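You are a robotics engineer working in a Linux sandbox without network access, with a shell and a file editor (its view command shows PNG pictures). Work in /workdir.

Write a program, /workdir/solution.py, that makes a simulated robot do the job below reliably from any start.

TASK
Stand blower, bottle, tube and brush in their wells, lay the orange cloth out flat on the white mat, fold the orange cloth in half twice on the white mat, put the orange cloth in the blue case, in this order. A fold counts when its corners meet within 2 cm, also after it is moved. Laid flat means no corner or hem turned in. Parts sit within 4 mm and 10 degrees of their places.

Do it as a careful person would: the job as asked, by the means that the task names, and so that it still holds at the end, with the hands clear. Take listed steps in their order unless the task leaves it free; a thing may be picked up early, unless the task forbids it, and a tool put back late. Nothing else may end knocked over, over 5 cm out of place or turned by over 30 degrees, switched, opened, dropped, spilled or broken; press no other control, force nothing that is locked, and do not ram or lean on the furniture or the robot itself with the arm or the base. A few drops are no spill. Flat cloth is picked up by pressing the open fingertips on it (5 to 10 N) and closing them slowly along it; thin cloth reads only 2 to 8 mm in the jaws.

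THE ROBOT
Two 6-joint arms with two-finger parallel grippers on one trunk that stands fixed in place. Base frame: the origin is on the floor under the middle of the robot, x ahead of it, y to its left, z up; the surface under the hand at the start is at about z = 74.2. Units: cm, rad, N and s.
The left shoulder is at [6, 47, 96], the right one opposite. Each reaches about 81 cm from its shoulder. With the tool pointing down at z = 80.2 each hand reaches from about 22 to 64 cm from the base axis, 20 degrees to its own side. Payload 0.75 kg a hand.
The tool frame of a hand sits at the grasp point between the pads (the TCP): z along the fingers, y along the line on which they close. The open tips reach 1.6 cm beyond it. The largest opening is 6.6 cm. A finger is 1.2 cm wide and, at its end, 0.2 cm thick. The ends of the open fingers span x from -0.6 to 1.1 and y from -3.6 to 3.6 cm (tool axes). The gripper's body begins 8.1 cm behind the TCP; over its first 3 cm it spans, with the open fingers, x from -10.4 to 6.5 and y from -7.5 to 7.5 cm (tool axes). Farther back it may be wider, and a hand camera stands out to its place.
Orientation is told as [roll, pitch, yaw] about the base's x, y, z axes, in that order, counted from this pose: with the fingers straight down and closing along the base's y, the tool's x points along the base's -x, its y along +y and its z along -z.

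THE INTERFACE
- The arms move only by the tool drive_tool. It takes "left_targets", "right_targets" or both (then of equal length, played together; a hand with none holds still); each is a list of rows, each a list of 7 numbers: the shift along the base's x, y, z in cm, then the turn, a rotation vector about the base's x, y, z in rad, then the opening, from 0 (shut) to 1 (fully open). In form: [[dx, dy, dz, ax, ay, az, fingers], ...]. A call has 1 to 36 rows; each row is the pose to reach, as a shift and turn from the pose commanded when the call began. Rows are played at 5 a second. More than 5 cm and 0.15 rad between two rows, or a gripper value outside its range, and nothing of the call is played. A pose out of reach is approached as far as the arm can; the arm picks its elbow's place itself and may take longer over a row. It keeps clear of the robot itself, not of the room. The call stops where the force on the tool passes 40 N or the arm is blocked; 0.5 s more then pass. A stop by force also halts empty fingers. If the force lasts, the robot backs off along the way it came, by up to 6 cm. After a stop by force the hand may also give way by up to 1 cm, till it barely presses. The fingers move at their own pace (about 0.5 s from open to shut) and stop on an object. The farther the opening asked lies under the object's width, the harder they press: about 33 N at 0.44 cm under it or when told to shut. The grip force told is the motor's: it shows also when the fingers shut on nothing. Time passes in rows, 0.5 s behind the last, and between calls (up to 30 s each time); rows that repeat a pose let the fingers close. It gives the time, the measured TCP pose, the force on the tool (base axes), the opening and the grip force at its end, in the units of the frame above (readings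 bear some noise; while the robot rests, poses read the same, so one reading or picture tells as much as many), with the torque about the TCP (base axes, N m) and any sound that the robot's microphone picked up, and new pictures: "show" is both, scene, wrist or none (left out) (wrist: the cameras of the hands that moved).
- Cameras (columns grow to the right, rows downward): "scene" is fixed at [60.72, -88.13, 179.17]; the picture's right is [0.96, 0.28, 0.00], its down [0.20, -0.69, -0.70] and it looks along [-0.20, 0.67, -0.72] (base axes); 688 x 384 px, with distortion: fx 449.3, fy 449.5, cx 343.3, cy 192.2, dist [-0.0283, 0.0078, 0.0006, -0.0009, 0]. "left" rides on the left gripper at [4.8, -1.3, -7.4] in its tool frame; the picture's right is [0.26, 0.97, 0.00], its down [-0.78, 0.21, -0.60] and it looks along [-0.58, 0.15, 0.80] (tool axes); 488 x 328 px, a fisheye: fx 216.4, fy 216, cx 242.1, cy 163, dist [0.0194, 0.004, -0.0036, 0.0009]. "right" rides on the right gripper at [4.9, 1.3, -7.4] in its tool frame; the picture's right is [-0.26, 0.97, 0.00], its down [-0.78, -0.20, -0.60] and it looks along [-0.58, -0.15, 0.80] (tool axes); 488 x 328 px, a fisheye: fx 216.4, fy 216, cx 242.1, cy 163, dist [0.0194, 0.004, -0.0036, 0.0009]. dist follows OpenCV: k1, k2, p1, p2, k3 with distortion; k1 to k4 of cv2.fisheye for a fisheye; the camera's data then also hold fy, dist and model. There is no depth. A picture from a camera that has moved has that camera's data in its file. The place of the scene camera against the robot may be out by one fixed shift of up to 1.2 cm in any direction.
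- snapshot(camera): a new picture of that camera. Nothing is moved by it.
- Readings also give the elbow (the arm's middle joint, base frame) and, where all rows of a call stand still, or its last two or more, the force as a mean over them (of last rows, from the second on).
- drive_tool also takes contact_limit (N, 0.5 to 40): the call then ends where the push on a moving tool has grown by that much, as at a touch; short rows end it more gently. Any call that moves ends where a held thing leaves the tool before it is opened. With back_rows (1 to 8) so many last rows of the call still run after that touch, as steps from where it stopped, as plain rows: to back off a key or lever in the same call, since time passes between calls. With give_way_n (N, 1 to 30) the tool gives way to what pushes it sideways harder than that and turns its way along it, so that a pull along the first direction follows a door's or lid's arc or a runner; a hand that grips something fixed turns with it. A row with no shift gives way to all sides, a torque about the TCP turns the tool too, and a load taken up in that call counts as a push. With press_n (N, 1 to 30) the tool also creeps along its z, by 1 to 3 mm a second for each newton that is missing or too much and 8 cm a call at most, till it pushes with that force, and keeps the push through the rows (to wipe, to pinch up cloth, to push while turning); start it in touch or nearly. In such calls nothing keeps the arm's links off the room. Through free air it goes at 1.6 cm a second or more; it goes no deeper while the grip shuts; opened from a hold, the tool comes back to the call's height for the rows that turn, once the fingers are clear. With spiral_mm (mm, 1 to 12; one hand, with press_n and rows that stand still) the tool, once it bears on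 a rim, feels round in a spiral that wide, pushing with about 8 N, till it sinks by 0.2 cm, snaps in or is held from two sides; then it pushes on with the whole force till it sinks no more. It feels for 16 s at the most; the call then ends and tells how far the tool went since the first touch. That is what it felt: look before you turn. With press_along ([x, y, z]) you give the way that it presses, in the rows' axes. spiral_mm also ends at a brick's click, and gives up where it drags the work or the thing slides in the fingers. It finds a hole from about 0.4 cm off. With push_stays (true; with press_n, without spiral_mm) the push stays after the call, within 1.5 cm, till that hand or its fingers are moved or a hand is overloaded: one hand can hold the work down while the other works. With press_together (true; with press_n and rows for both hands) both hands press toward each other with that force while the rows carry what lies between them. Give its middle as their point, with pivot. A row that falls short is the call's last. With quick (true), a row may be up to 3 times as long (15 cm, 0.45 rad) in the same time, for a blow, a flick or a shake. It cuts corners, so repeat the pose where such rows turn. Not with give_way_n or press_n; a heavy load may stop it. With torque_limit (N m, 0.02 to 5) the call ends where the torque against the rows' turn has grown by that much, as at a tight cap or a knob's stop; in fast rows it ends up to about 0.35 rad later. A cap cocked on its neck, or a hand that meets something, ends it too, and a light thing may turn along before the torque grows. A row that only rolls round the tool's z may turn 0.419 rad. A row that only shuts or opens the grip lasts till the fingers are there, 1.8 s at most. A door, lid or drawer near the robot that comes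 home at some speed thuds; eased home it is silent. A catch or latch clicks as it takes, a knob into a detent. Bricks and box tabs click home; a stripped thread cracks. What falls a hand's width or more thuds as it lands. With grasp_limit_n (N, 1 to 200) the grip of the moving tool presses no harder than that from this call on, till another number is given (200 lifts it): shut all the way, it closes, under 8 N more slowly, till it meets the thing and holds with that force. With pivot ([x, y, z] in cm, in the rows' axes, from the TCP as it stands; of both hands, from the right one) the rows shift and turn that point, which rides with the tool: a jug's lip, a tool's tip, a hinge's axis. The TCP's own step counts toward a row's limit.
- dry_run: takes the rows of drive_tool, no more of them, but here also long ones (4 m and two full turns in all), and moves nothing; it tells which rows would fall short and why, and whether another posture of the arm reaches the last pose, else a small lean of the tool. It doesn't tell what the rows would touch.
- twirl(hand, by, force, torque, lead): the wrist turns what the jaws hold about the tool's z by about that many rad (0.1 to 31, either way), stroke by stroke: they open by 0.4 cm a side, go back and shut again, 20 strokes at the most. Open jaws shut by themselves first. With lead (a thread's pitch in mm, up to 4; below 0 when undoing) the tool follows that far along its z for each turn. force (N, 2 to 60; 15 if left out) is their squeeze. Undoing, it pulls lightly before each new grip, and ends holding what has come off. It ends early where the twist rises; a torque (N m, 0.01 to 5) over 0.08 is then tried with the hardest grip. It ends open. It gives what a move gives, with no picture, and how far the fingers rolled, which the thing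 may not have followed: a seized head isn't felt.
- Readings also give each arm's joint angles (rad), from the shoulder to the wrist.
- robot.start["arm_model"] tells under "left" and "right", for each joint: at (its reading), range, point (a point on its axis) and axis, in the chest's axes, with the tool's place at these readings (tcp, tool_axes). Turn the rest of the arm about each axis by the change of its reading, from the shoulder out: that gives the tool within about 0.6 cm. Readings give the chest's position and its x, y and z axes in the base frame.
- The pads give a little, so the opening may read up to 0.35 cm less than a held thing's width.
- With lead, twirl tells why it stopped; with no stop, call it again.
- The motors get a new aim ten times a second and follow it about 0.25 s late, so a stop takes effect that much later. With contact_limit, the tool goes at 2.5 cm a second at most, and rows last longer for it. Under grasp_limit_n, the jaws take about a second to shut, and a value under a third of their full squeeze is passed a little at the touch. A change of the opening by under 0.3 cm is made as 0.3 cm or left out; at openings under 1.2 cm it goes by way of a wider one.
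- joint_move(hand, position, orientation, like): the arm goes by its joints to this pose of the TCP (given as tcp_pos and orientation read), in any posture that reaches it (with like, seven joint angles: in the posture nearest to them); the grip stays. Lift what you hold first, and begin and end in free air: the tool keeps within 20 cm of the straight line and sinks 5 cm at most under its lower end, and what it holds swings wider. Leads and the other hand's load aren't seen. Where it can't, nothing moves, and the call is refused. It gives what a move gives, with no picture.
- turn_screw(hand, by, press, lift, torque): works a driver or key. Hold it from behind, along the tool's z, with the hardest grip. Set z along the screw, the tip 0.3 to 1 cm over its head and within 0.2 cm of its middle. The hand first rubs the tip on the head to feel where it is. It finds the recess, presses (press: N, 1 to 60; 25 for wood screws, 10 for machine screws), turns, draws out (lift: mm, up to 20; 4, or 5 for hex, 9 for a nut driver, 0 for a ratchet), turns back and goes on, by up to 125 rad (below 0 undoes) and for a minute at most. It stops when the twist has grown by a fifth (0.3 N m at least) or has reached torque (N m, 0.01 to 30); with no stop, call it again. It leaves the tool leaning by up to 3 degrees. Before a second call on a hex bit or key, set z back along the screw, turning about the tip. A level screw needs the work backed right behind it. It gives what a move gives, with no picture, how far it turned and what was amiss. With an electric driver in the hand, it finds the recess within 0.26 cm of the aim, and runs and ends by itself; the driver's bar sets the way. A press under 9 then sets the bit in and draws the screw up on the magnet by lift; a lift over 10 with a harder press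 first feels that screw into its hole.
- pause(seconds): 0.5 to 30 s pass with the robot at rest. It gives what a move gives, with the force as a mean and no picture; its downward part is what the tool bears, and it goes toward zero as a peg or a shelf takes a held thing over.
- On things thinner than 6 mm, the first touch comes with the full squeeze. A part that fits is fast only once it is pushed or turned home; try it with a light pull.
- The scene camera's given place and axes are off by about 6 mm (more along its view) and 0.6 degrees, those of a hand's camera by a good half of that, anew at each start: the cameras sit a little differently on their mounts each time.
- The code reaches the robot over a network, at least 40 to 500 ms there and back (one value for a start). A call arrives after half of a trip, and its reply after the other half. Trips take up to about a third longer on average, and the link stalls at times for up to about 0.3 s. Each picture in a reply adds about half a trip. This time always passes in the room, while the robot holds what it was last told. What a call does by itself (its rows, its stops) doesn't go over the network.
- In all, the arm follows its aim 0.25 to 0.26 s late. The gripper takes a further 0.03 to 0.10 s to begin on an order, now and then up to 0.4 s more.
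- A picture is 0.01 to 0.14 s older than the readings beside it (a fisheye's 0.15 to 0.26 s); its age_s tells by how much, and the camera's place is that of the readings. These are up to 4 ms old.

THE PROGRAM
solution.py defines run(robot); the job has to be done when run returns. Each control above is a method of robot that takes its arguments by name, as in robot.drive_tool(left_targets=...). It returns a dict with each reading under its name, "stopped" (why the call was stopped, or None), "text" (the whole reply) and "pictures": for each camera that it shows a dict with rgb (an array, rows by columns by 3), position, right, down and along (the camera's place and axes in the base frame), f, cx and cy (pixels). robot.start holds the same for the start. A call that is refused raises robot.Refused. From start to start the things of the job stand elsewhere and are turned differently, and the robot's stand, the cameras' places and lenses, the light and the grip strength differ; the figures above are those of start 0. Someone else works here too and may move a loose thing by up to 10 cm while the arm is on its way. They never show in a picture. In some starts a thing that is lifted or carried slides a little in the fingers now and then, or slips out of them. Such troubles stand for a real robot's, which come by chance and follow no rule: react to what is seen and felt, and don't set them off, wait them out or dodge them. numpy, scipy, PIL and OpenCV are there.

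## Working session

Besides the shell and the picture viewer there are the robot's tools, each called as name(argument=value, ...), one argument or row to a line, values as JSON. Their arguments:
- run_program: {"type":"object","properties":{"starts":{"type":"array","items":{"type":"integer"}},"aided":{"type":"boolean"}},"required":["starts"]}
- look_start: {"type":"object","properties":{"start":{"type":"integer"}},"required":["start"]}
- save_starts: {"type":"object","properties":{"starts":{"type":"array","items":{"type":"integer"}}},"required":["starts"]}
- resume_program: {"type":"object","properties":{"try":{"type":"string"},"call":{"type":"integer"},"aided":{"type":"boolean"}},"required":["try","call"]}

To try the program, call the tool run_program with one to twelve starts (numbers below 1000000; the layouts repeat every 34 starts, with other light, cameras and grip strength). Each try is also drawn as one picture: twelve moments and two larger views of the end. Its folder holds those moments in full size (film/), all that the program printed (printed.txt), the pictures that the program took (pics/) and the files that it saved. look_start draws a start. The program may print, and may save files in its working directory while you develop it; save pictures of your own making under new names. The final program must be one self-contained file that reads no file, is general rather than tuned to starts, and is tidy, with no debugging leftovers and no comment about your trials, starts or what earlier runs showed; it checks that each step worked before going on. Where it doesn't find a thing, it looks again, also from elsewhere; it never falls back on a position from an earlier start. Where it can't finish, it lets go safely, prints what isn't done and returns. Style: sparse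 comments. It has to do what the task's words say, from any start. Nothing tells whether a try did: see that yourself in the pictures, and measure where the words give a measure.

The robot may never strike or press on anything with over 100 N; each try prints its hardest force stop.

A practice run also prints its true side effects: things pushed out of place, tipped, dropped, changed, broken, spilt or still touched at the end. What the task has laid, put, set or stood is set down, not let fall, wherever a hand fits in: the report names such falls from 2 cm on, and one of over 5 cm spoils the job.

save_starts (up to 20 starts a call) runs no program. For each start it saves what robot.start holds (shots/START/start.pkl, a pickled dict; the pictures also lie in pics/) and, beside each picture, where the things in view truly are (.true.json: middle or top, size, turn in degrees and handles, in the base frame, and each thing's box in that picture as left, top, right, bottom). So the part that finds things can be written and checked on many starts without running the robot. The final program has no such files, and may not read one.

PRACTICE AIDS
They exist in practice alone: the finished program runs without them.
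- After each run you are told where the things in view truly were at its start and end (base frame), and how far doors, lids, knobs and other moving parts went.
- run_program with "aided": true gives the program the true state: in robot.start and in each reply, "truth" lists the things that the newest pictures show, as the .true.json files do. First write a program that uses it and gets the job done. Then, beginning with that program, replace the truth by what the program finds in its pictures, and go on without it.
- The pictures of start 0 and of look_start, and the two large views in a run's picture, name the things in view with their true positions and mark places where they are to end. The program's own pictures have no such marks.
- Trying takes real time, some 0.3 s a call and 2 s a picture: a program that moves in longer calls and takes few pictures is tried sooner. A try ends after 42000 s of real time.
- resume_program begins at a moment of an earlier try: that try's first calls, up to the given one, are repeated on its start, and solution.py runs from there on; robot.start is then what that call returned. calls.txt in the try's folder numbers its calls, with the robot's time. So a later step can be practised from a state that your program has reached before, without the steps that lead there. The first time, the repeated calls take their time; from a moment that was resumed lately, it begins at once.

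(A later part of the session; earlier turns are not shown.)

View /workdir/v/sc0.png

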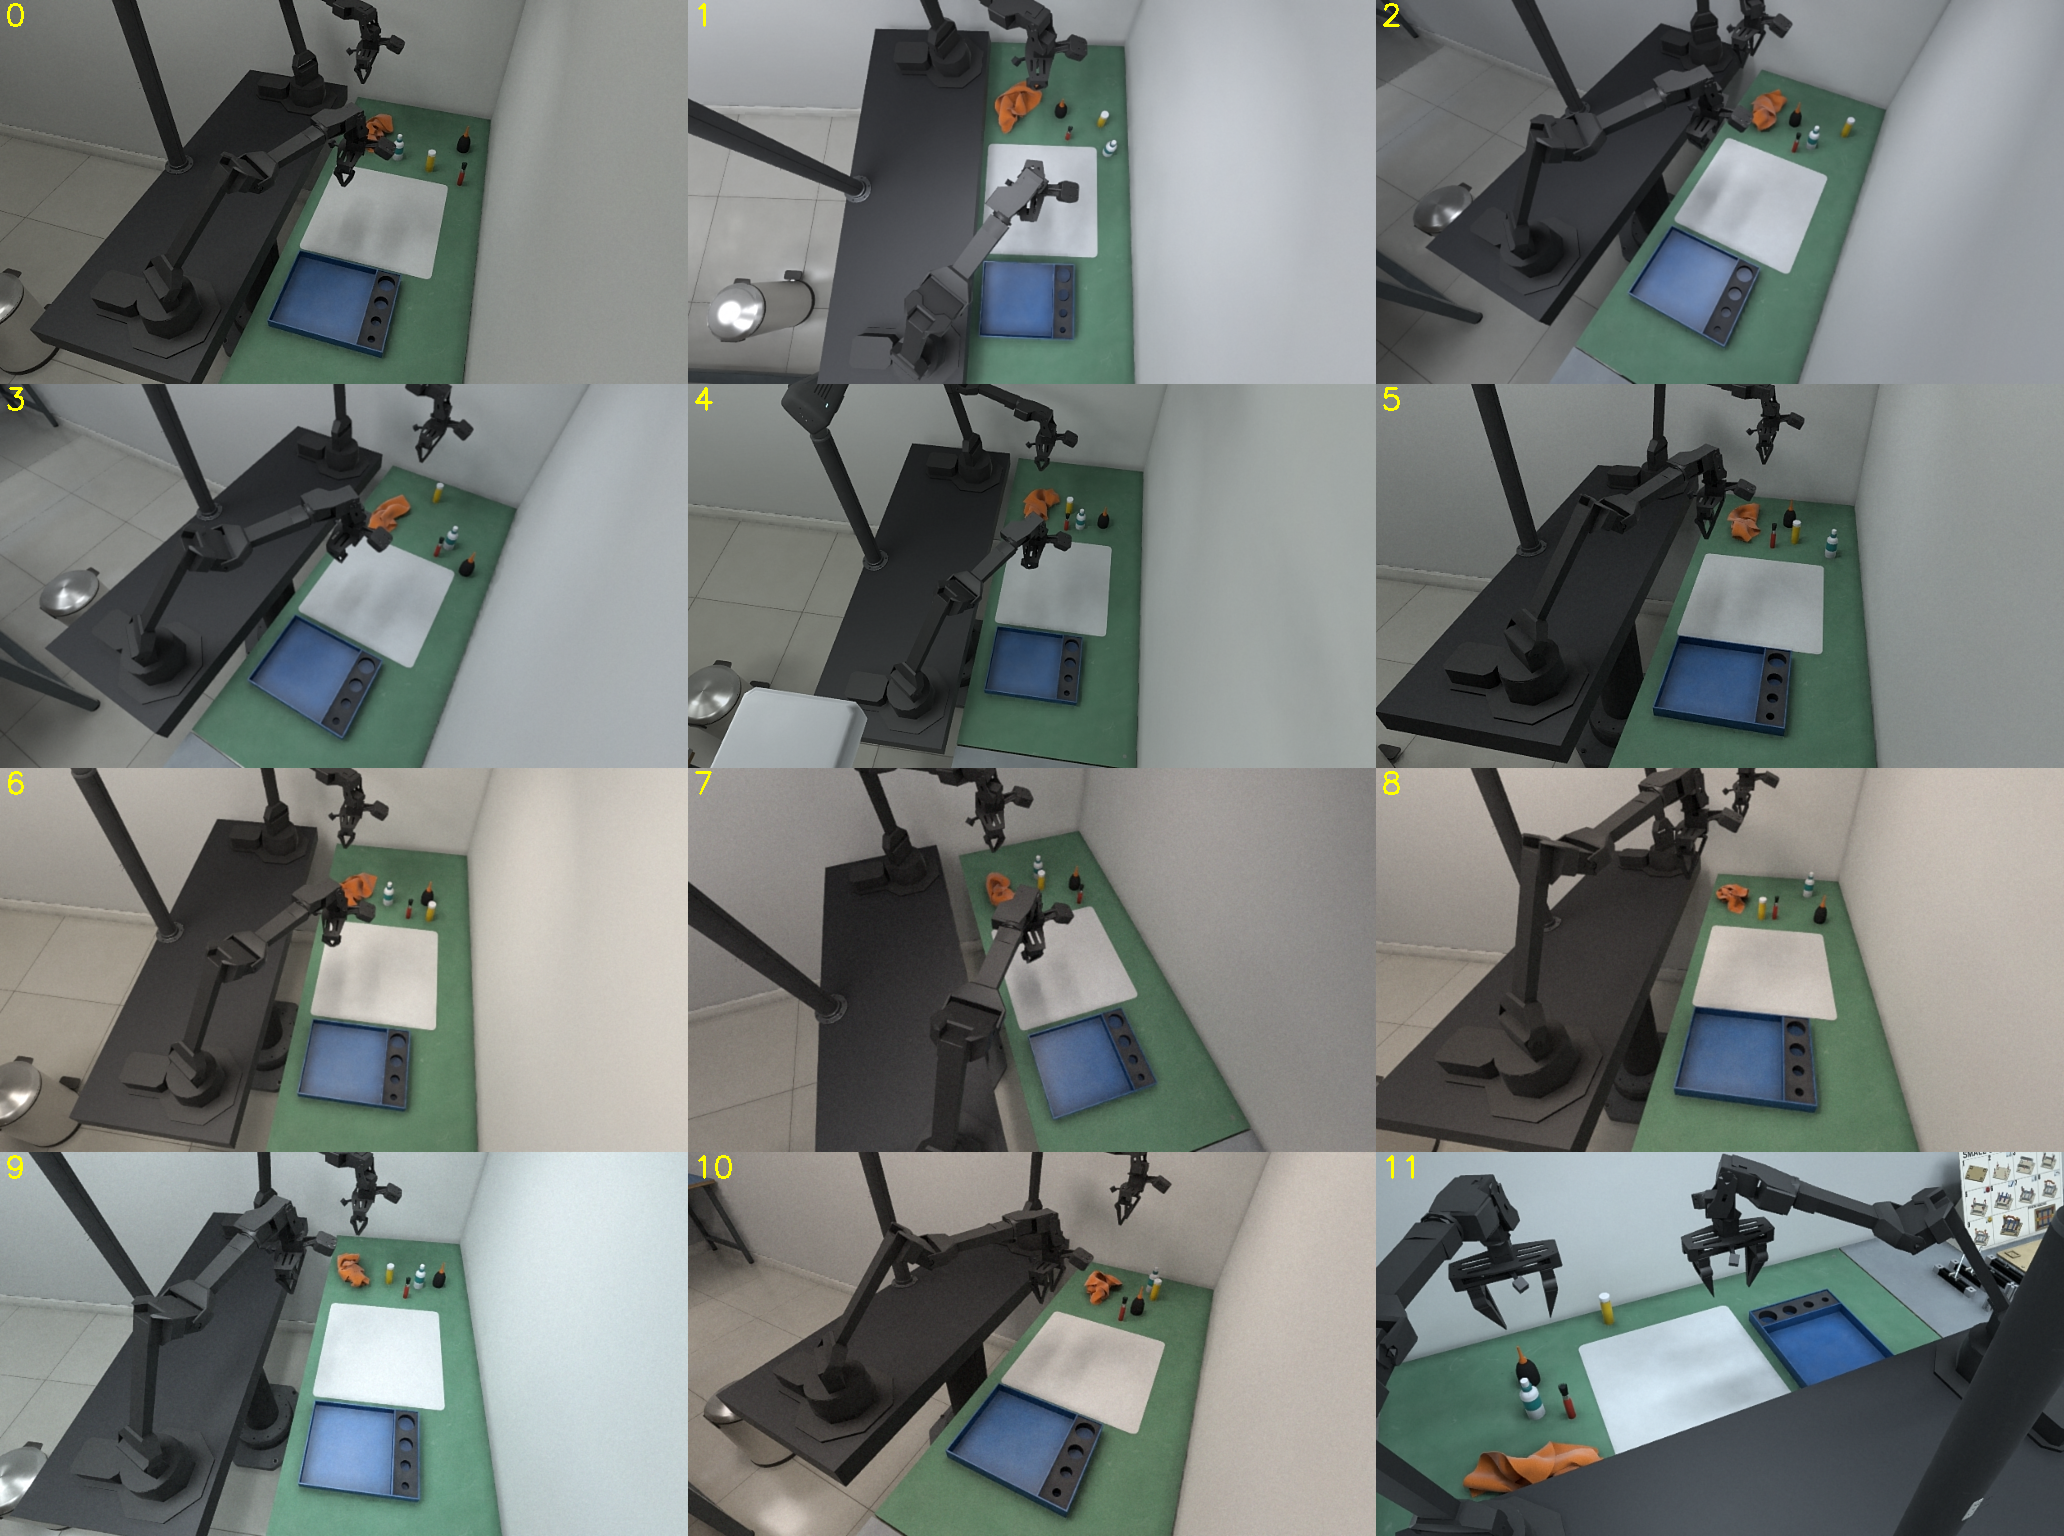

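```bash
cd /workdir; python3 -c "
import cv2,pickle,numpy as np,json
ims=[]
for s in range(12,34):
    d=pickle.load(open(f'shots/{s}/start.pkl','rb'))
    im=cv2.resize(d['pictures']['scene']['rgb'][:,:,::-1],None,fx=.6,fy=.6,interpolation=cv2.INTER_AREA)
    cv2.putText(im,str(s),(5,25),0,1,(0,255,255),2)
    ims.append(im)
while len(ims)<24: ims.append(ims[0]*0)
cv2.imwrite(f'v/sc1.png',np.vstack([np.hstack(ims[i*4:i*4+4]) for i in range(6)]))
for s in range(34):
    t=json.load(open(f'shots/{s}/pics/000_scene.true.json'))
    o={}
    for th in t['things']:
        o.setdefault(th['name'].split()[-1],th.get('centre',th.get('top'))[:2])
    print(s,*[f'{k}{v}' for k,v in o.items()])
"
```

```text
0 blower[65.6, 45.7] bottle[43.7, 34.6] tube[55.5, 31.4] brush[66.5, 27.3] cloth[32.6, 43.6] mat[43.5, 6.0] case[37.0, -27.5]
1 blower[44.8, 33.2] bottle[61.9, 18.7] tube[59.5, 29.5] brush[47.5, 23.5] cloth[27.5, 35.3] mat[38.5, 1.0] case[32.0, -32.5]
2 blower[49.0, 38.4] bottle[58.1, 30.5] tube[67.8, 41.6] brush[53.5, 25.6] cloth[36.6, 37.9] mat[48.5, 1.0] case[42.0, -32.5]
3 blower[65.7, 27.0] bottle[56.9, 35.1] tube[44.6, 55.5] brush[54.5, 29.1] cloth[31.4, 35.8] mat[43.5, 6.0] case[37.0, -27.5]
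4 blower[58.8, 35.6] bottle[49.9, 33.5] tube[44.8, 40.1] brush[44.7, 31.4] cloth[32.2, 38.5] mat[43.5, 6.0] case[37.0, -27.5]
5 blower[55.2, 43.6] bottle[69.9, 26.8] tube[57.9, 32.6] brush[50.6, 28.3] cloth[39.5, 38.6] mat[48.5, 1.0] case[42.0, -32.5]
6 blower[63.5, 34.0] bottle[49.1, 32.0] tube[64.6, 25.9] brush[57.1, 25.7] cloth[35.4, 34.2] mat[48.5, 1.0] case[42.0, -32.5]
7 blower[64.9, 31.4] bottle[53.2, 41.0] tube[52.4, 34.7] brush[63.9, 23.5] cloth[36.8, 34.0] mat[48.5, 1.0] case[42.0, -32.5]
8 blower[67.6, 28.7] bottle[64.6, 47.8] tube[46.2, 27.8] brush[51.1, 28.2] cloth[33.9, 39.9] mat[48.5, 1.0] case[42.0, -32.5]
9 blower[73.4, 34.9] bottle[65.8, 33.4] tube[54.4, 34.3] brush[60.9, 26.7] cloth[39.5, 37.3] mat[53.5, 1.0] case[47.0, -32.5]
10 blower[55.4, 32.6] bottle[56.9, 50.2] tube[59.0, 44.4] brush[51.6, 25.9] cloth[39.0, 39.9] mat[48.5, 1.0] case[42.0, -32.5]
11 blower[50.8, 37.4] bottle[41.2, 37.7] tube[63.8, 16.2] brush[37.5, 31.1] cloth[25.6, 38.3] mat[38.5, 6.0] case[32.0, -27.5]
12 blower[51.0, 37.3] bottle[63.0, 37.8] tube[53.8, 46.7] brush[41.1, 28.8] cloth[24.0, 31.9] mat[38.5, 1.0] case[32.0, -32.5]
13 blower[54.8, 41.6] bottle[64.8, 50.7] tube[63.3, 37.9] brush[70.7, 20.0] cloth[35.5, 33.6] mat[48.5, 1.0] case[42.0, -32.5]
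14 blower[52.7, 48.4] bottle[31.8, 22.9] tube[51.3, 27.0] brush[58.2, 24.8] cloth[29.7, 37.7] mat[43.5, 1.0] case[37.0, -32.5]
15 blower[54.4, 32.4] bottle[63.7, 28.6] tube[45.8, 24.3] brush[61.3, 23.3] cloth[38.5, 38.0] mat[48.5, 1.0] case[42.0, -32.5]
16 blower[68.1, 41.8] bottle[47.2, 24.6] tube[60.5, 34.8] brush[62.9, 22.9] cloth[38.5, 36.9] mat[48.5, 1.0] case[42.0, -32.5]
17 blower[49.4, 33.1] bottle[62.5, 14.8] tube[49.0, 44.5] brush[42.9, 25.1] cloth[27.7, 30.7] mat[38.5, 1.0] case[32.0, -32.5]
18 blower[43.0, 38.0] bottle[55.1, 36.8] tube[45.3, 46.8] brush[37.6, 35.6] cloth[25.6, 47.8] mat[38.5, 11.0] case[32.0, -22.5]
19 blower[51.4, 39.2] bottle[42.4, 44.8] tube[43.1, 33.6] brush[61.8, 29.6] cloth[31.5, 41.8] mat[43.5, 6.0] case[37.0, -27.5]
20 blower[59.3, 31.0] bottle[48.5, 22.6] tube[56.0, 40.1] brush[64.6, 24.8] cloth[35.5, 30.8] mat[48.5, 1.0] case[42.0, -32.5]
21 blower[61.5, 33.7] bottle[49.8, 50.3] tube[67.4, 51.4] brush[46.3, 30.7] cloth[31.7, 43.4] mat[43.5, 6.0] case[37.0, -27.5]
22 blower[55.5, 42.3] bottle[41.9, 23.1] tube[63.9, 45.9] brush[47.0, 29.8] cloth[33.1, 38.9] mat[43.5, 1.0] case[37.0, -32.5]
23 blower[64.5, 33.7] bottle[49.5, 27.6] tube[46.9, 39.6] brush[65.2, 26.3] cloth[31.5, 35.8] mat[48.5, 1.0] case[42.0, -32.5]
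24 blower[49.9, 49.9] bottle[53.5, 38.5] tube[67.2, 22.9] brush[46.3, 25.2] cloth[35.5, 30.8] mat[43.5, 1.0] case[37.0, -32.5]
25 blower[55.9, 43.5] bottle[43.8, 39.9] tube[67.1, 28.4] brush[50.3, 34.3] cloth[33.1, 43.9] mat[43.5, 6.0] case[37.0, -27.5]
26 blower[63.9, 45.2] bottle[54.2, 36.0] tube[51.0, 46.7] brush[50.8, 26.0] cloth[29.3, 31.8] mat[43.5, 1.0] case[37.0, -32.5]
27 blower[45.0, 27.2] bottle[59.3, 32.6] tube[54.4, 32.5] brush[57.0, 23.2] cloth[35.1, 39.4] mat[43.5, 1.0] case[37.0, -32.5]
28 blower[69.7, 34.2] bottle[60.5, 31.5] tube[52.8, 28.3] brush[64.1, 23.8] cloth[35.7, 32.6] mat[48.5, 1.0] case[42.0, -32.5]
29 blower[56.5, 42.8] bottle[61.0, 30.9] tube[52.6, 30.4] brush[42.1, 23.0] cloth[31.3, 32.0] mat[38.5, 1.0] case[32.0, -32.5]
30 blower[57.8, 47.4] bottle[45.1, 31.1] tube[51.7, 34.8] brush[63.3, 28.8] cloth[30.6, 44.4] mat[43.5, 6.0] case[37.0, -27.5]
31 blower[50.7, 31.8] bottle[54.6, 53.8] tube[59.8, 26.1] brush[71.0, 20.2] cloth[35.1, 38.5] mat[48.5, 1.0] case[42.0, -32.5]
32 blower[55.4, 37.1] bottle[66.6, 42.2] tube[70.1, 29.3] brush[45.9, 33.3] cloth[32.9, 42.7] mat[43.5, 6.0] case[37.0, -27.5]
33 blower[55.9, 31.5] bottle[69.7, 35.7] tube[54.7, 46.3] brush[61.4, 25.0] cloth[35.3, 40.3] mat[48.5, 1.0] case[42.0, -32.5]
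```

View /workdir/v/sc1.png

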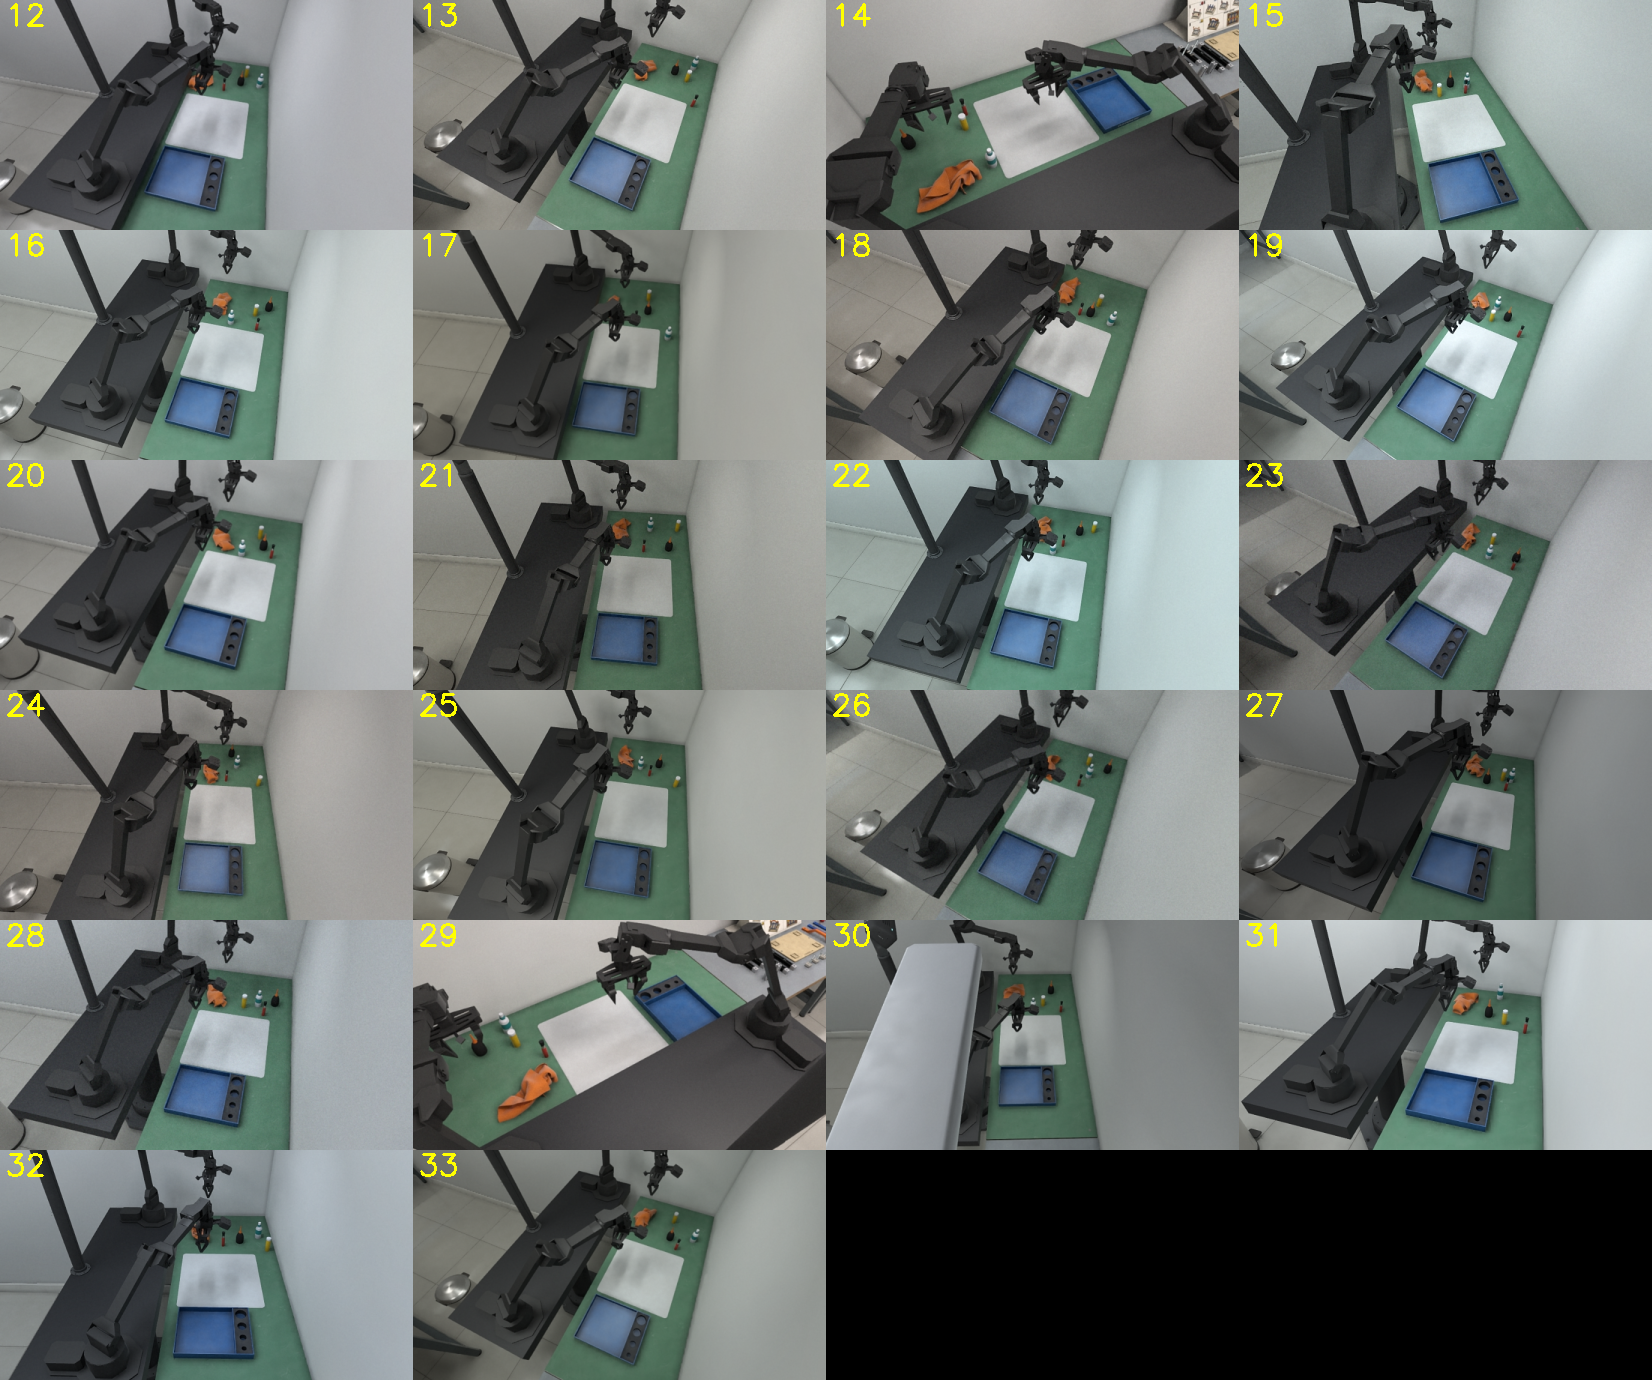

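```bash
cd /workdir; cat > solution.py <<'EOF'
import numpy as np, time, pickle, os, sys
from scipy.spatial.transform import Rotation as Rot
D0=np.diag([-1.,1,-1])
LOG=[]
def run(robot):
    print(os.getcwd(), os.listdir('.'), sys.version, [a for a in dir(robot) if a[0]!='_'])
    st=robot.start
    print(st.get('truth'))
    S={'r':st}
    cmd={h:[np.array(st[h+'_tcp_pos']),Rot.from_euler('xyz',st[h+'_orientation'])] for h in ('left','right')}
    def go(h,p,rpy,g=1,show='wrist',**k):
        p=np.array(p,float); R=Rot.from_euler('xyz',rpy)
        d=p-cmd[h][0]; w=(R*cmd[h][1].inv()).as_rotvec()
        n=int(max(np.linalg.norm(d)/3,np.linalg.norm(w)/.12))+2
        rows=[list(d*s)+list(w*s)+[g] for s in np.linspace(0,1,n+1)[1:]]
        t=time.time()
        r=robot.drive_tool(**{h+'_targets':rows},show=show,**k)
        cmd[h]=[p,R]
        print(h,p,rpy,'->',r['t'],r[h+'_tcp_pos'],r[h+'_orientation'],r[h+'_contact_force'],r['stopped'],'real',round(time.time()-t,1))
        LOG.append(r)
        return r
    r=go('right',[45,-27,100],[0,0,0])
    print(r['text'])
    go('right',[48,-27,90],[0,0,0])
    go('right',[45,-27,100],[0,.6,0])
    go('left',[45,35,100],[0,0,0])
    go('left',[50,35,100],[0,.6,0])
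    go('left',[43,10,108],[0,.6,0])
    go('left',[35,20,108],[0,.3,-.8])
    go('left',[35,38,92],[0,.5,0],show='both')
    pickle.dump(LOG,open('log.pkl','wb'))
EOF
```

```text
(no output)
```

run_program(
  starts=[0],
  aided=true,
)

```text
start 0: the program ran to its end; ended at 19 s after 8 calls; force stops 0; side effects: none; picture: runs/003_start0/film.png
truly, at the start (base frame, cm): black air blower middle [65.6, 45.7, 79.4], turned 156.0 degrees; white spray bottle middle [43.7, 34.6, 79.1], turned 158.0 degrees; yellow swab tube middle [55.5, 31.4, 78.2], turned -164.0 degrees; red keyboard brush middle [66.5, 27.3, 78.6], turned -63.0 degrees; orange cloth middle [32.6, 43.6, 76.3], its own corners [[28.3, 41.3, 74.1], [35.9, 35.0, 74.1], [29.0, 40.6, 77.2], [35.3, 56.1, 74.1]], 22% lying open; white mat top [43.5, 6.0, 74.2], turned -90.0 degrees; blue case top [37.0, -27.5, 74.4], turned -90.0 degrees; blue case middle [40.2, -27.5, 75.5], turned -90.0 degrees
truly, at the end (base frame, cm): black air blower middle [65.6, 45.7, 79.4], turned 156.0 degrees; white spray bottle middle [43.7, 34.6, 79.1], turned 158.0 degrees; yellow swab tube middle [55.5, 31.4, 78.2], turned -164.0 degrees; red keyboard brush middle [66.5, 27.3, 78.6], turned -63.0 degrees; orange cloth middle [32.6, 43.6, 76.3], its own corners [[28.3, 41.3, 74.1], [35.9, 35.0, 74.1], [29.0, 40.6, 77.2], [35.3, 56.1, 74.1]], 22% lying open; white mat top [43.5, 6.0, 74.2], turned -90.0 degrees; blue case top [37.0, -27.5, 74.4], turned -90.0 degrees; blue case middle [40.2, -27.5, 75.5], turned -90.0 degrees
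size': [2.6, 2.6, 8.4], 'yaw': -164.0, 'tilt': 0, 'foot_top_z': [74.0, 82.4]}, {'name': 'red keyboard brush', 'centre': [66.5, 27.3, 78.6], 'size': [1.7, 1.7, 9.2], 'yaw': -63.0, 'tilt': 0, 'foot_top_z': [74.0, 83.2]}, {'name': 'orange cloth', 'centre': [32.6, 43.6, 76.3], 'corners': [[36.4, 55.3, 76.5], [32.5, 56.7, 74.2], [28.7, 37.8, 76.9], [35.9, 35.0, 74.1]], 'top_z': 81.2, 'own_corners': [[28.3, 41.3, 74.1], [35.9, 35.0, 74.1], [29.0, 40.6, 77.2], [35.3, 56.1, 74.1]], 'lies_open': 0.22}, {'name': 'white mat', 'top': [43.5, 6.0, 74.2], 'size': [39.0, 39.0], 'yaw': -90.0}, {'name': 'blue case', 'top': [37.0, -27.5, 74.4], 'size': [22.4, 22.4], 'yaw': -90.0}, {'name': 'blue case', 'centre': [40.2, -27.5, 75.5], 'size': [23.0, 29.5, 3.0], 'yaw': -90.0, 'tilt': 0, 'foot_top_z': [74.0, 77.0]}]
right [ 45. -27. 100.] [0, 0, 0] -> 2.9 [45.13, -26.63, 99.6] [0.002, 0.017, -0.005] [5.4, 3.3, 0.1] None real 2.0
t: 2.9
left_tcp_pos: [29.76, 38.01, 103.18]
left_orientation: [0.004, 0.007, -0.002]
left_contact_force: [0.0, -0.3, 0.9]
left_torque: [0.02, 0.01, -0.01]
left_opening: 6.6
left_grasp_force: 0.1
left_joint angles: [0.363, -0.335, 0.0, 2.011, 0.0, 1.475, 0.36]
left_elbow: [2.01, 48.52, 126.32]
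right_tcp_pos: [45.13, -26.63, 99.6]
right_orientation: [0.002, 0.017, -0.005]
right_contact_force: [5.4, 3.3, 0.1]
right_torque: [-0.01, 0.03, -0.03]
right_opening: 6.6
right_grasp_force: 0.0
right_joint angles: [0.475, 0.302, 0.0, 1.379, 0.009, 1.477, 0.478]
right_elbow: [19.0, -40.29, 122.89]
right joints allow a turn about the tool's z of: [2.443, -3.491]
chest position: [-0.0, -0.01, 96.0]
chest axes: [[1.0, 0.0, 0.0], [0.0, 1.0, 0.0], [0.0, 0.0, 1.0]]
right [ 48. -27.  90.] [0, 0, 0] -> 4.8 [47.88, -26.87, 91.28] [0.018, -0.012, -0.005] [0.8, 0.6, 1.5] None real 1.3
right [ 45. -27. 100.] [0, 0.6, 0] -> 7.2 [45.1, -26.71, 100.65] [0.021, 0.579, 0.0] [-7.0, -2.2, -2.2] None real 1.5
left [ 45.  35. 100.] [0, 0, 0] -> 9.6 [44.77, 34.99, 99.92] [-0.002, 0.003, -0.004] [-4.7, 1.2, -2.4] None real 1.7
left [ 50.  35. 100.] [0, 0.6, 0] -> 11.9 [49.3, 34.93, 99.69] [-0.002, 0.529, 0.0] [-7.5, 1.5, -2.2] None real 1.5
left [ 43.  10. 108.] [0, 0.6, 0] -> 13.3 [48.67, 32.96, 99.87] [0.002, 0.537, 0.009] [-6.4, 2.0, -2.7] None real 1.1
left [ 35.  20. 108.] [0, 0.3, -0.8] -> 16.0 [40.76, 42.61, 99.76] [-0.031, 0.244, -0.798] [4.4, -0.5, 0.9] None real 1.7
left [35. 38. 92.] [0, 0.5, 0] -> 19.0 [40.2, 60.46, 84.76] [-0.016, 0.428, -0.014] [-4.2, -1.9, 0.5] None real 2.0
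```

```bash
cd /workdir; ls runs/003_start0 runs/003_start0/pics; head -c 600 runs/003_start0/printed.txt; cat runs/003_start0/calls.txt | cut -c1-300; python3 -c "
import pickle
L=pickle.load(open('runs/003_start0/log.pkl','rb'))
for i in (4,5): print(L[i]['text']); print()
print(L[5].keys())
"; python3 -c "
import cv2,glob,numpy as np
f=sorted(glob.glob('runs/003_start0/pics/*.png'));print(f)
f=[x for x in f if 'scene' not in x and '000' not in x.split('/')[-1]][:9]
ims=[cv2.imread(x) for x in f]
while len(ims)<9: ims.append(ims[0]*0)
cv2.imwrite('v/a.png',np.vstack([np.hstack(ims[i*3:i*3+3]) for i in range(3)]))
"
```

```text
runs/003_start0:
calls.txt
film
film.png
log.pkl
pics
printed.txt
solution.py

runs/003_start0/pics:
000_left.json
000_left.png
000_right.json
000_right.png
000_scene.json
000_scene.png
001_right.json
001_right.png
002_right.json
002_right.png
003_right.json
003_right.png
005_left.json
005_left.png
006_left.json
006_left.png
007_left.json
007_left.png
009_left.json
009_left.png
010_left.json
010_left.png
010_scene.json
010_scene.png
/workdir/runs/003_start0 ['.link', 'solution.py', 'printed.txt', 'pics'] 3.13.15 (main, Aug  5 2026, 12:25:43) [GCC 15.3.0] ['Refused', 'start']
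[{'name': 'black air blower', 'centre': [65.6, 45.7, 79.4], 'size': [4.5, 4.5, 10.8], 'yaw': 156.0, 'tilt': 0, 'foot_top_z': [74.0, 84.8]}, {'name': 'white spray bottle', 'centre': [43.7, 34.6, 79.1], 'size': [3.5, 3.5, 10.2], 'yaw': 158.0, 'tilt': 0, 'foot_top_z': [74.0, 84.2]}, {'name': 'yellow swab tube', 'centre': [55.5, 31.4, 78.2], 'size': [2.6, 2.6, 8.4], 'yaw': -164.0, 'tilt': 0, 'foot_top_z': [74.0, 82.4]}, {'name': 'red keyboard brush', 'cen1 2.9 s drive_tool
2 4.8 s drive_tool
3 7.2 s drive_tool
4 9.6 s drive_tool
5 11.9 s drive_tool
6 13.3 s drive_tool
7 16.0 s drive_tool
8 19.0 s drive_tool
t: 11.9
left_tcp_pos: [49.3, 34.93, 99.69]
left_orientation: [-0.002, 0.529, 0.0]
left_contact_force: [-7.5, 1.5, -2.2]
left_torque: [-0.04, -0.12, 0.02]
left_opening: 6.6
left_grasp_force: 0.1
left_joint angles: [0.222, 0.754, 0.0, 0.71, 0.138, 2.19, 0.272]
left_elbow: [30.29, 41.51, 113.8]
left hand out of reach, approached as far as the arm can: row 7 (row 7: joint 5 at its end (1 is at the shoulder); short by 0.7 cm and 0.07 rad)
right_tcp_pos: [45.2, -26.71, 100.72]
right_orientation: [0.026, 0.577, 0.0]
right_contact_force: [-8.9, -2.9, -3.8]
right_torque: [0.24, -0.64, -0.21]
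right_opening: 6.6
right_grasp_force: 0.0
right_joint angles: [0.377, 0.705, 0.0, 0.785, 0.276, 2.171, 0.478]
right_elbow: [28.29, -38.19, 115.0]
left joints allow a turn about the tool's z of: [3.316, -2.793]
chest position: [-0.0, -0.01, 96.0]
chest axes: [[1.0, 0.0, 0.0], [0.0, 1.0, 0.0], [0.0, 0.0, 1.0]]

t: 13.3
left_tcp_pos: [48.67, 32.96, 99.87]
left_orientation: [0.002, 0.537, 0.009]
left_contact_force: [-6.4, 2.0, -2.7]
left_torque: [-0.02, -0.16, 0.06]
left_opening: 6.6
left_grasp_force: 0.0
left_joint angles: [0.258, 0.756, 0.0, 0.707, 0.166, 2.196, 0.326]
left_elbow: [30.11, 40.59, 113.81]
left hand out of reach, approached as far as the arm can: row 2 (row 2: joint 5 at its end (1 is at the shoulder); short by 2.5 cm and 0.0 rad)
right_tcp_pos: [45.21, -26.71, 100.73]
right_orientation: [0.026, 0.576, 0.0]
right_contact_force: [-8.6, -3.0, -5.2]
right_torque: [0.24, -0.65, -0.19]
right_opening: 6.6
right_grasp_force: 0.0
right_joint angles: [0.377, 0.705, 0.0, 0.784, 0.276, 2.171, 0.478]
right_elbow: [28.29, -38.19, 115.0]
left joints allow a turn about the tool's z of: [3.316, -2.618]
chest position: [-0.0, -0.01, 96.0]
chest axes: [[1.0, 0.0, 0.0], [0.0, 1.0, 0.0], [0.0, 0.0, 1.0]]

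dict_keys(['stopped', 'text', 't', 'left_tcp_pos', 'left_orientation', 'left_contact_force', 'left_torque', 'left_opening', 'left_grasp_force', 'left_joint angles', 'left_elbow', 'left hand out of reach, approached as far as the arm can', 'right_tcp_pos', 'right_orientation', 'right_contact_force', 'right_torque', 'right_opening', 'right_grasp_force', 'right_joint angles', 'right_elbow', "left joints allow a turn about the tool's z of", 'chest position', 'chest axes', 'truth', 'pictures'])
['runs/003_start0/pics/000_left.png', 'runs/003_start0/pics/000_right.png', 'runs/003_start0/pics/000_scene.png', 'runs/003_start0/pics/001_right.png', 'runs/003_start0/pics/002_right.png', 'runs/003_start0/pics/003_right.png', 'runs/003_start0/pics/005_left.png', 'runs/003_start0/pics/006_left.png', 'runs/003_start0/pics/007_left.png', 'runs/003_start0/pics/009_left.png', 'runs/003_start0/pics/010_left.png', 'runs/003_start0/pics/010_scene.png']
```

View /workdir/v/a.png

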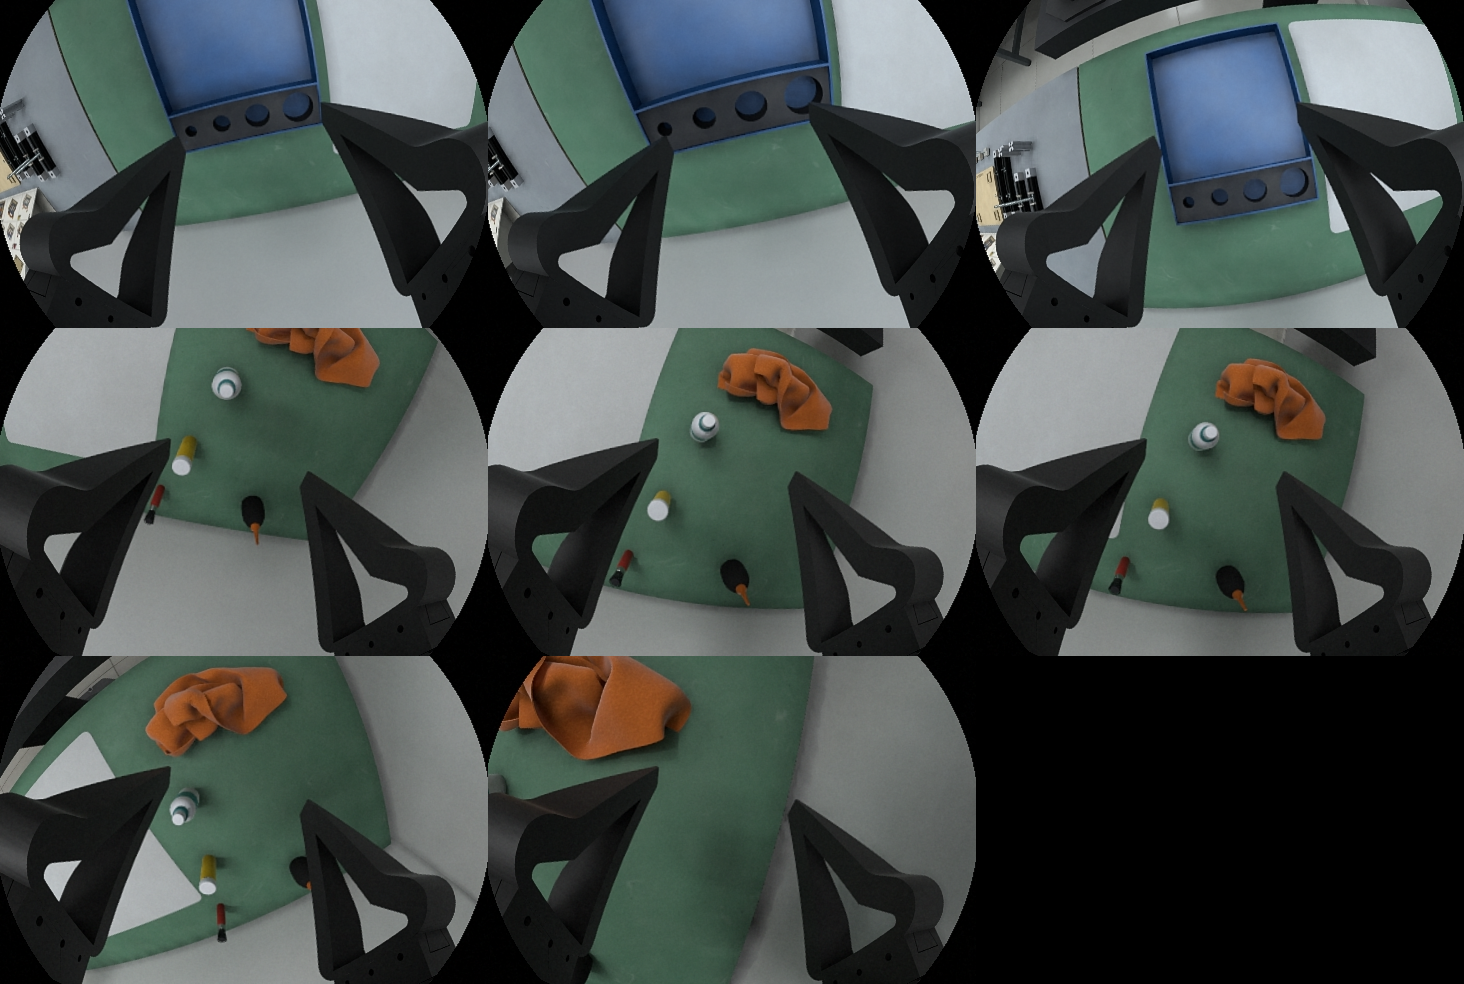

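```bash
mkdir -p /workdir/src && cd /workdir && cat > src/kin0.py <<'EOF'
import numpy as np, cv2
from scipy.spatial.transform import Rotation as Rot
DOWN=np.diag([-1.,1,-1])
J6=[0,1,3,4,5,6]
def rv(w): return cv2.Rodrigues(np.asarray(w,float))[0]
def logr(R): return Rot.from_matrix(R).as_rotvec()
def tool_R(rpy): return Rot.from_euler('xyz',rpy).as_matrix()@DOWN
class Kin:
    def __init__(s,start,h):
        m=start['arm_model'][h]; c=np.array([0,0,96.])
        s.at=np.array(m['at'])[J6]; s.pt=np.array(m['point'])[J6]+c
        s.ax=np.array(m['axis'])[J6]; s.ax/=np.linalg.norm(s.ax,axis=1)[:,None]
        s.lim=np.array(m['range'])[J6]; s.p0=np.array(m['tcp'])+c
        u,_,v=np.linalg.svd(np.array(m['tool_axes']).T); s.R0=u@v
    def fk(s,q,jac=False):
        R=np.eye(3); t=np.zeros(3); A=[];P=[]
        for i in range(6):
            A.append(R@s.ax[i]); P.append(R@s.pt[i]+t)
            Ri=rv(s.ax[i]*(q[i]-s.at[i])); t=t+R@(s.pt[i]-Ri@s.pt[i]); R=R@Ri
        p=R@s.p0+t; R=R@s.R0
        if not jac: return p,R
        A=np.array(A);P=np.array(P)
        return p,R,np.vstack([np.cross(A,p-P).T,A.T]),A,P
    def ik(s,p,R,q):
        q=np.array(q,float)
        for _ in range(40):
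            pp,RR,J,_,_=s.fk(q,True)
            e=np.r_[p-pp,20*logr(R@RR.T)]
            if np.abs(e).max()<1e-3: return q,True
            J=J*np.array([1,1,1,20,20,20])[:,None]
            d=np.linalg.solve(J.T@J+.05*np.eye(6),J.T@e)
            q=np.clip(q+d*min(1,.4/np.abs(d).max()),s.lim[:,0]+.03,s.lim[:,1]-.03)
        return q,False
EOF
python3 -c "
import sys; sys.path.insert(0,'src')
from kin0 import *
import pickle
st=pickle.load(open('shots/0/start.pkl','rb'))
L=pickle.load(open('runs/003_start0/log.pkl','rb'))
for h in ('left','right'):
    k=Kin(st,h)
    for r in L:
        p,R=k.fk(np.array(r[h+'_joint angles'])[J6])
        print(h,(p-r[h+'_tcp_pos']).round(2),logr(R@tool_R(r[h+'_orientation']).T).round(4), end=' ')
        if h in r['pictures']:
            c=r['pictures'][h]; Rt=tool_R(r[h+'_orientation'])
            print(Rt.T@(c['position']-r[h+'_tcp_pos']), (Rt.T@c['along']).round(4),(Rt.T@c['right']).round(4))
        else: print()
    print(k.fk(np.zeros(6),True))
"

```

```text
left [ 0.   -0.03 -0.02] [-0.0006  0.0011 -0.0002] 
left [ 0.   -0.04 -0.02] [-0.0006  0.0011 -0.0002] 
left [ 0.   -0.04 -0.02] [-0.0006  0.0011 -0.0002] 
left [ 0.04  0.03 -0.01] [0.0002 0.0004 0.0022] [ 4.95626826 -1.46441593 -7.33225006] [-0.5758  0.1535  0.803 ] [ 2.566e-01  9.665e-01 -8.000e-04]
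left [ 0.02 -0.    0.03] [ 0.0006 -0.0018 -0.0006] [ 4.98073288 -1.45469949 -7.34829568] [-0.5761  0.1531  0.8029] [ 0.2557  0.9668 -0.001 ]
left [ 0.01  0.01 -0.06] [-0.0011  0.0017 -0.001 ] [ 4.94946149 -1.45086814 -7.33264704] [-0.5759  0.1524  0.8032] [ 2.551e-01  9.669e-01 -5.000e-04]
left [ 0.   -0.01 -0.04] [0.     0.0009 0.0003] [ 4.96458526 -1.46176576 -7.34772986] [-0.5755  0.1518  0.8036] [2.555e-01 9.668e-01 3.000e-04]
left [-0.05 -0.03 -0.03] [-0.0007  0.0025  0.0016] [ 4.96930773 -1.47836874 -7.34978276] [-0.5751  0.1529  0.8037] [ 2.565e-01  9.666e-01 -3.000e-04]
(array([ 11.96580524,  46.99761465, 175.96827577]), array([[ 9.99999543e-01,  6.43351053e-04, -7.07536520e-04],
       [-6.43371670e-04,  9.99999793e-01, -2.89122930e-05],
       [ 7.07517773e-04,  2.93674887e-05,  9.99999749e-01]]), array([[-2.38534543e-03,  7.99682757e+01,  4.99673371e+01,
         1.98331244e-03,  1.99707208e+01, -7.98666242e-03],
       [-5.96580524e+00,  3.30933248e-03,  2.06780164e-03,
        -1.43524030e-04,  1.52171144e-03,  6.96476324e-03],
       [-0.00000000e+00, -5.96580513e+00, -3.56711085e-03,
        -1.96497371e-07,  6.68352880e-03,  1.00222741e-06],
       [ 0.00000000e+00, -4.13830666e-05, -4.13830666e-05,
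        -9.66383147e-05, -7.61968854e-05, -9.48047996e-05],
       [ 0.00000000e+00,  9.99999999e-01,  9.99999999e-01,
         3.36765756e-05,  9.99999997e-01,  3.51847527e-05],
       [-1.00000000e+00,  0.00000000e+00,  1.36505373e-17,
        -9.99999995e-01, -7.05413275e-07, -9.99999995e-01]]), array([[ 0.00000000e+00,  0.00000000e+00, -1.00000000e+00],
       [-4.13830666e-05,  9.99999999e-01,  0.00000000e+00],
       [-4.13830666e-05,  9.99999999e-01,  1.36505373e-17],
       [-9.66383147e-05,  3.36765756e-05, -9.99999995e-01],
       [-7.61968854e-05,  9.99999997e-01, -7.05413275e-07],
       [-9.48047996e-05,  3.51847527e-05, -9.99999995e-01]]), array([[  6.        ,  47.        ,  91.2       ],
       [  6.        ,  47.        ,  96.        ],
       [ 11.96223805,  46.99944373, 126.0009386 ],
       [ 11.96276513,  46.99664074, 145.99488999],
       [ 11.97248881,  46.99700653, 155.9975549 ],
       [ 11.97186932,  47.00593558, 166.46797609]]))
right [ 0.02 -0.04  0.  ] [-0.0016  0.0009  0.0003] [ 4.81199821  1.31125952 -7.33665262] [-0.5747 -0.1537  0.8037] [-0.2563  0.9666  0.0016]
right [ 0.03 -0.   -0.02] [ 0.0002 -0.0007  0.0001] [ 4.79832928  1.32746996 -7.3153988 ] [-0.5755 -0.1531  0.8033] [-0.2557  0.9667  0.001 ]
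right [ 0.02 -0.04 -0.01] [-0.0005  0.0009 -0.0014] [ 4.80687726  1.33452285 -7.34475866] [-0.5749 -0.1522  0.8039] [-2.563e-01  9.665e-01 -4.000e-04]
right [-0.02  0.04 -0.04] [0.0005 0.0017 0.0017] 
right [-0.02  0.05 -0.03] [0.0005 0.0007 0.0017] 
right [-0.02  0.05 -0.02] [0.0008 0.0008 0.0017] 
right [-0.02  0.04 -0.02] [0.0008 0.0008 0.0017] 
right [-0.02  0.04 -0.02] [0.0008 0.0008 0.0017] 
(array([ 11.93308153, -47.00133589, 175.97588738]), array([[ 9.99999393e-01, -7.32827975e-04, -8.22996938e-04],
       [ 7.32789486e-04,  9.99999730e-01, -4.70667228e-05],
       [ 8.23031208e-04,  4.64636107e-05,  9.99999660e-01]]), array([[ 1.33589055e-03,  7.99758874e+01,  4.99759387e+01,
        -1.18985016e-03,  1.99825912e+01,  1.32300062e-03],
       [ 5.93308153e+00, -3.00352240e-04, -1.87686385e-04,
        -2.47970419e-02, -1.99012269e-04, -1.22030553e-02],
       [-0.00000000e+00, -5.93308153e+00,  2.47680119e-02,
        -1.38371566e-06,  1.47053469e-02, -4.40384056e-07],
       [ 0.00000000e+00,  3.75553495e-06,  3.75553495e-06,
         1.33023099e-05,  9.92802883e-06, -6.65416532e-06],
       [ 0.00000000e+00,  1.00000000e+00,  1.00000000e+00,
        -5.64399343e-05,  9.99999999e-01, -3.68094309e-05],
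       [ 1.00000000e+00,  0.00000000e+00, -2.77419649e-17,
         9.99999998e-01,  4.24694120e-05,  9.99999999e-01]]), array([[ 0.00000000e+00,  0.00000000e+00,  1.00000000e+00],
       [ 3.75553495e-06,  1.00000000e+00,  0.00000000e+00],
       [ 3.75553495e-06,  1.00000000e+00, -2.77419649e-17],
       [ 1.33023099e-05, -5.64399343e-05,  9.99999998e-01],
       [ 9.92802883e-06,  9.99999999e-01,  4.24694120e-05],
       [-6.65416532e-06, -3.68094309e-05,  9.99999999e-01]]), array([[  6.        , -47.        ,  91.19      ],
       [  6.        , -47.        ,  96.        ],
       [ 11.95784953, -47.00325234, 125.99994864],
       [ 11.9574797 , -47.00083337, 145.99047124],
       [ 11.94778688, -47.00118608, 155.99329614],
       [ 11.94534781, -46.99966316, 166.47467447]]))
```

```bash
cd /workdir; cat > solution.py <<'EOF'
import sys; sys.path.insert(0,'/workdir/src')
from kin0 import *
import time,pickle
LOG=[]
def pose(h,p,tilt,yaw):
    sh=np.array([6,47 if h=='left' else -47])
    az=np.arctan2(p[1]-sh[1],p[0]-sh[0])
    return rv([0,0,az])@rv([0,-tilt,0])@rv([0,0,yaw])@DOWN
def run(robot):
    st=robot.start
    K={h:Kin(st,h) for h in ('left','right')}
    cmd={h:[np.array(st[h+'_tcp_pos']),tool_R(st[h+'_orientation']),np.array(st[h+'_joint angles'])[J6]] for h in K}
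    mat=[t for t in st['truth'] if 'mat' in t['name']][0]['top']
    def go(h,p,R,g=1,show='wrist',hold=2,tag='',**k):
        p=np.array(p,float)
        d=p-cmd[h][0]; w=logr(R@cmd[h][1].T)
        n=int(max(np.linalg.norm(d)/3,np.linalg.norm(w)/.12))+1
        q=cmd[h][2]
        for s in np.linspace(0,1,n+1)[1:]:
            q,ok=K[h].ik(cmd[h][0]+d*s,rv(w*s)@cmd[h][1],q)
            if not ok or q[2]<.35: return None
        rows=[list(d*s)+list(w*s)+[g] for s in list(np.linspace(0,1,n+1)[1:])+[1]*hold]
        if len(rows)>36: return None
        r=robot.drive_tool(**{h+'_targets':rows},show=show,**k)
        cmd[h]=[p,R,q]
        if 'reach' in r['text'] or r['stopped']: print(r['text'])
        r.update(h=h,cmd=(p,R,q),tag=tag)
        LOG.append(r)
        return r
    rng=np.random.default_rng(int(st['left_tcp_pos'][0]*100))
    go('right',[30,-35,100],pose('right',[30,-35],0,0),show='none')
    for h,sg in (('left',1),('right',-1)):
        n=0
        while n<22:
            p=[mat[0]+rng.uniform(-20,10),mat[1]+sg*rng.uniform(-5,35),rng.uniform(86,106)]
            if h=='left' and p[1]>mat[1]+8: p[2]=max(p[2],95)
            if p[0]<24: continue
            R=pose(h,p,rng.uniform(-.5,.5),rng.uniform(-1.2,1.2))
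            look=R@np.array([-.58,.15*sg,.8]); v=np.array(mat)-p; v/=np.linalg.norm(v)
            if look@v<.75: continue
            if go(h,p,R): n+=1
        p=np.array([38,sg*20,97.]); R=pose(h,p,.3,0)
        go(h,p,R)
        for ax in range(3):
            for d in [.3]*3+[-.3]*6+[.3]*3:
                p=p+np.eye(3)[ax]*d
                go(h,p,R,show='none',hold=0,tag='small')
        go(h,[28,sg*40,100],pose(h,[28,sg*40],0,0),show='both')
    pickle.dump(LOG,open('log.pkl','wb'))
EOF
```

```text
(no output)
```

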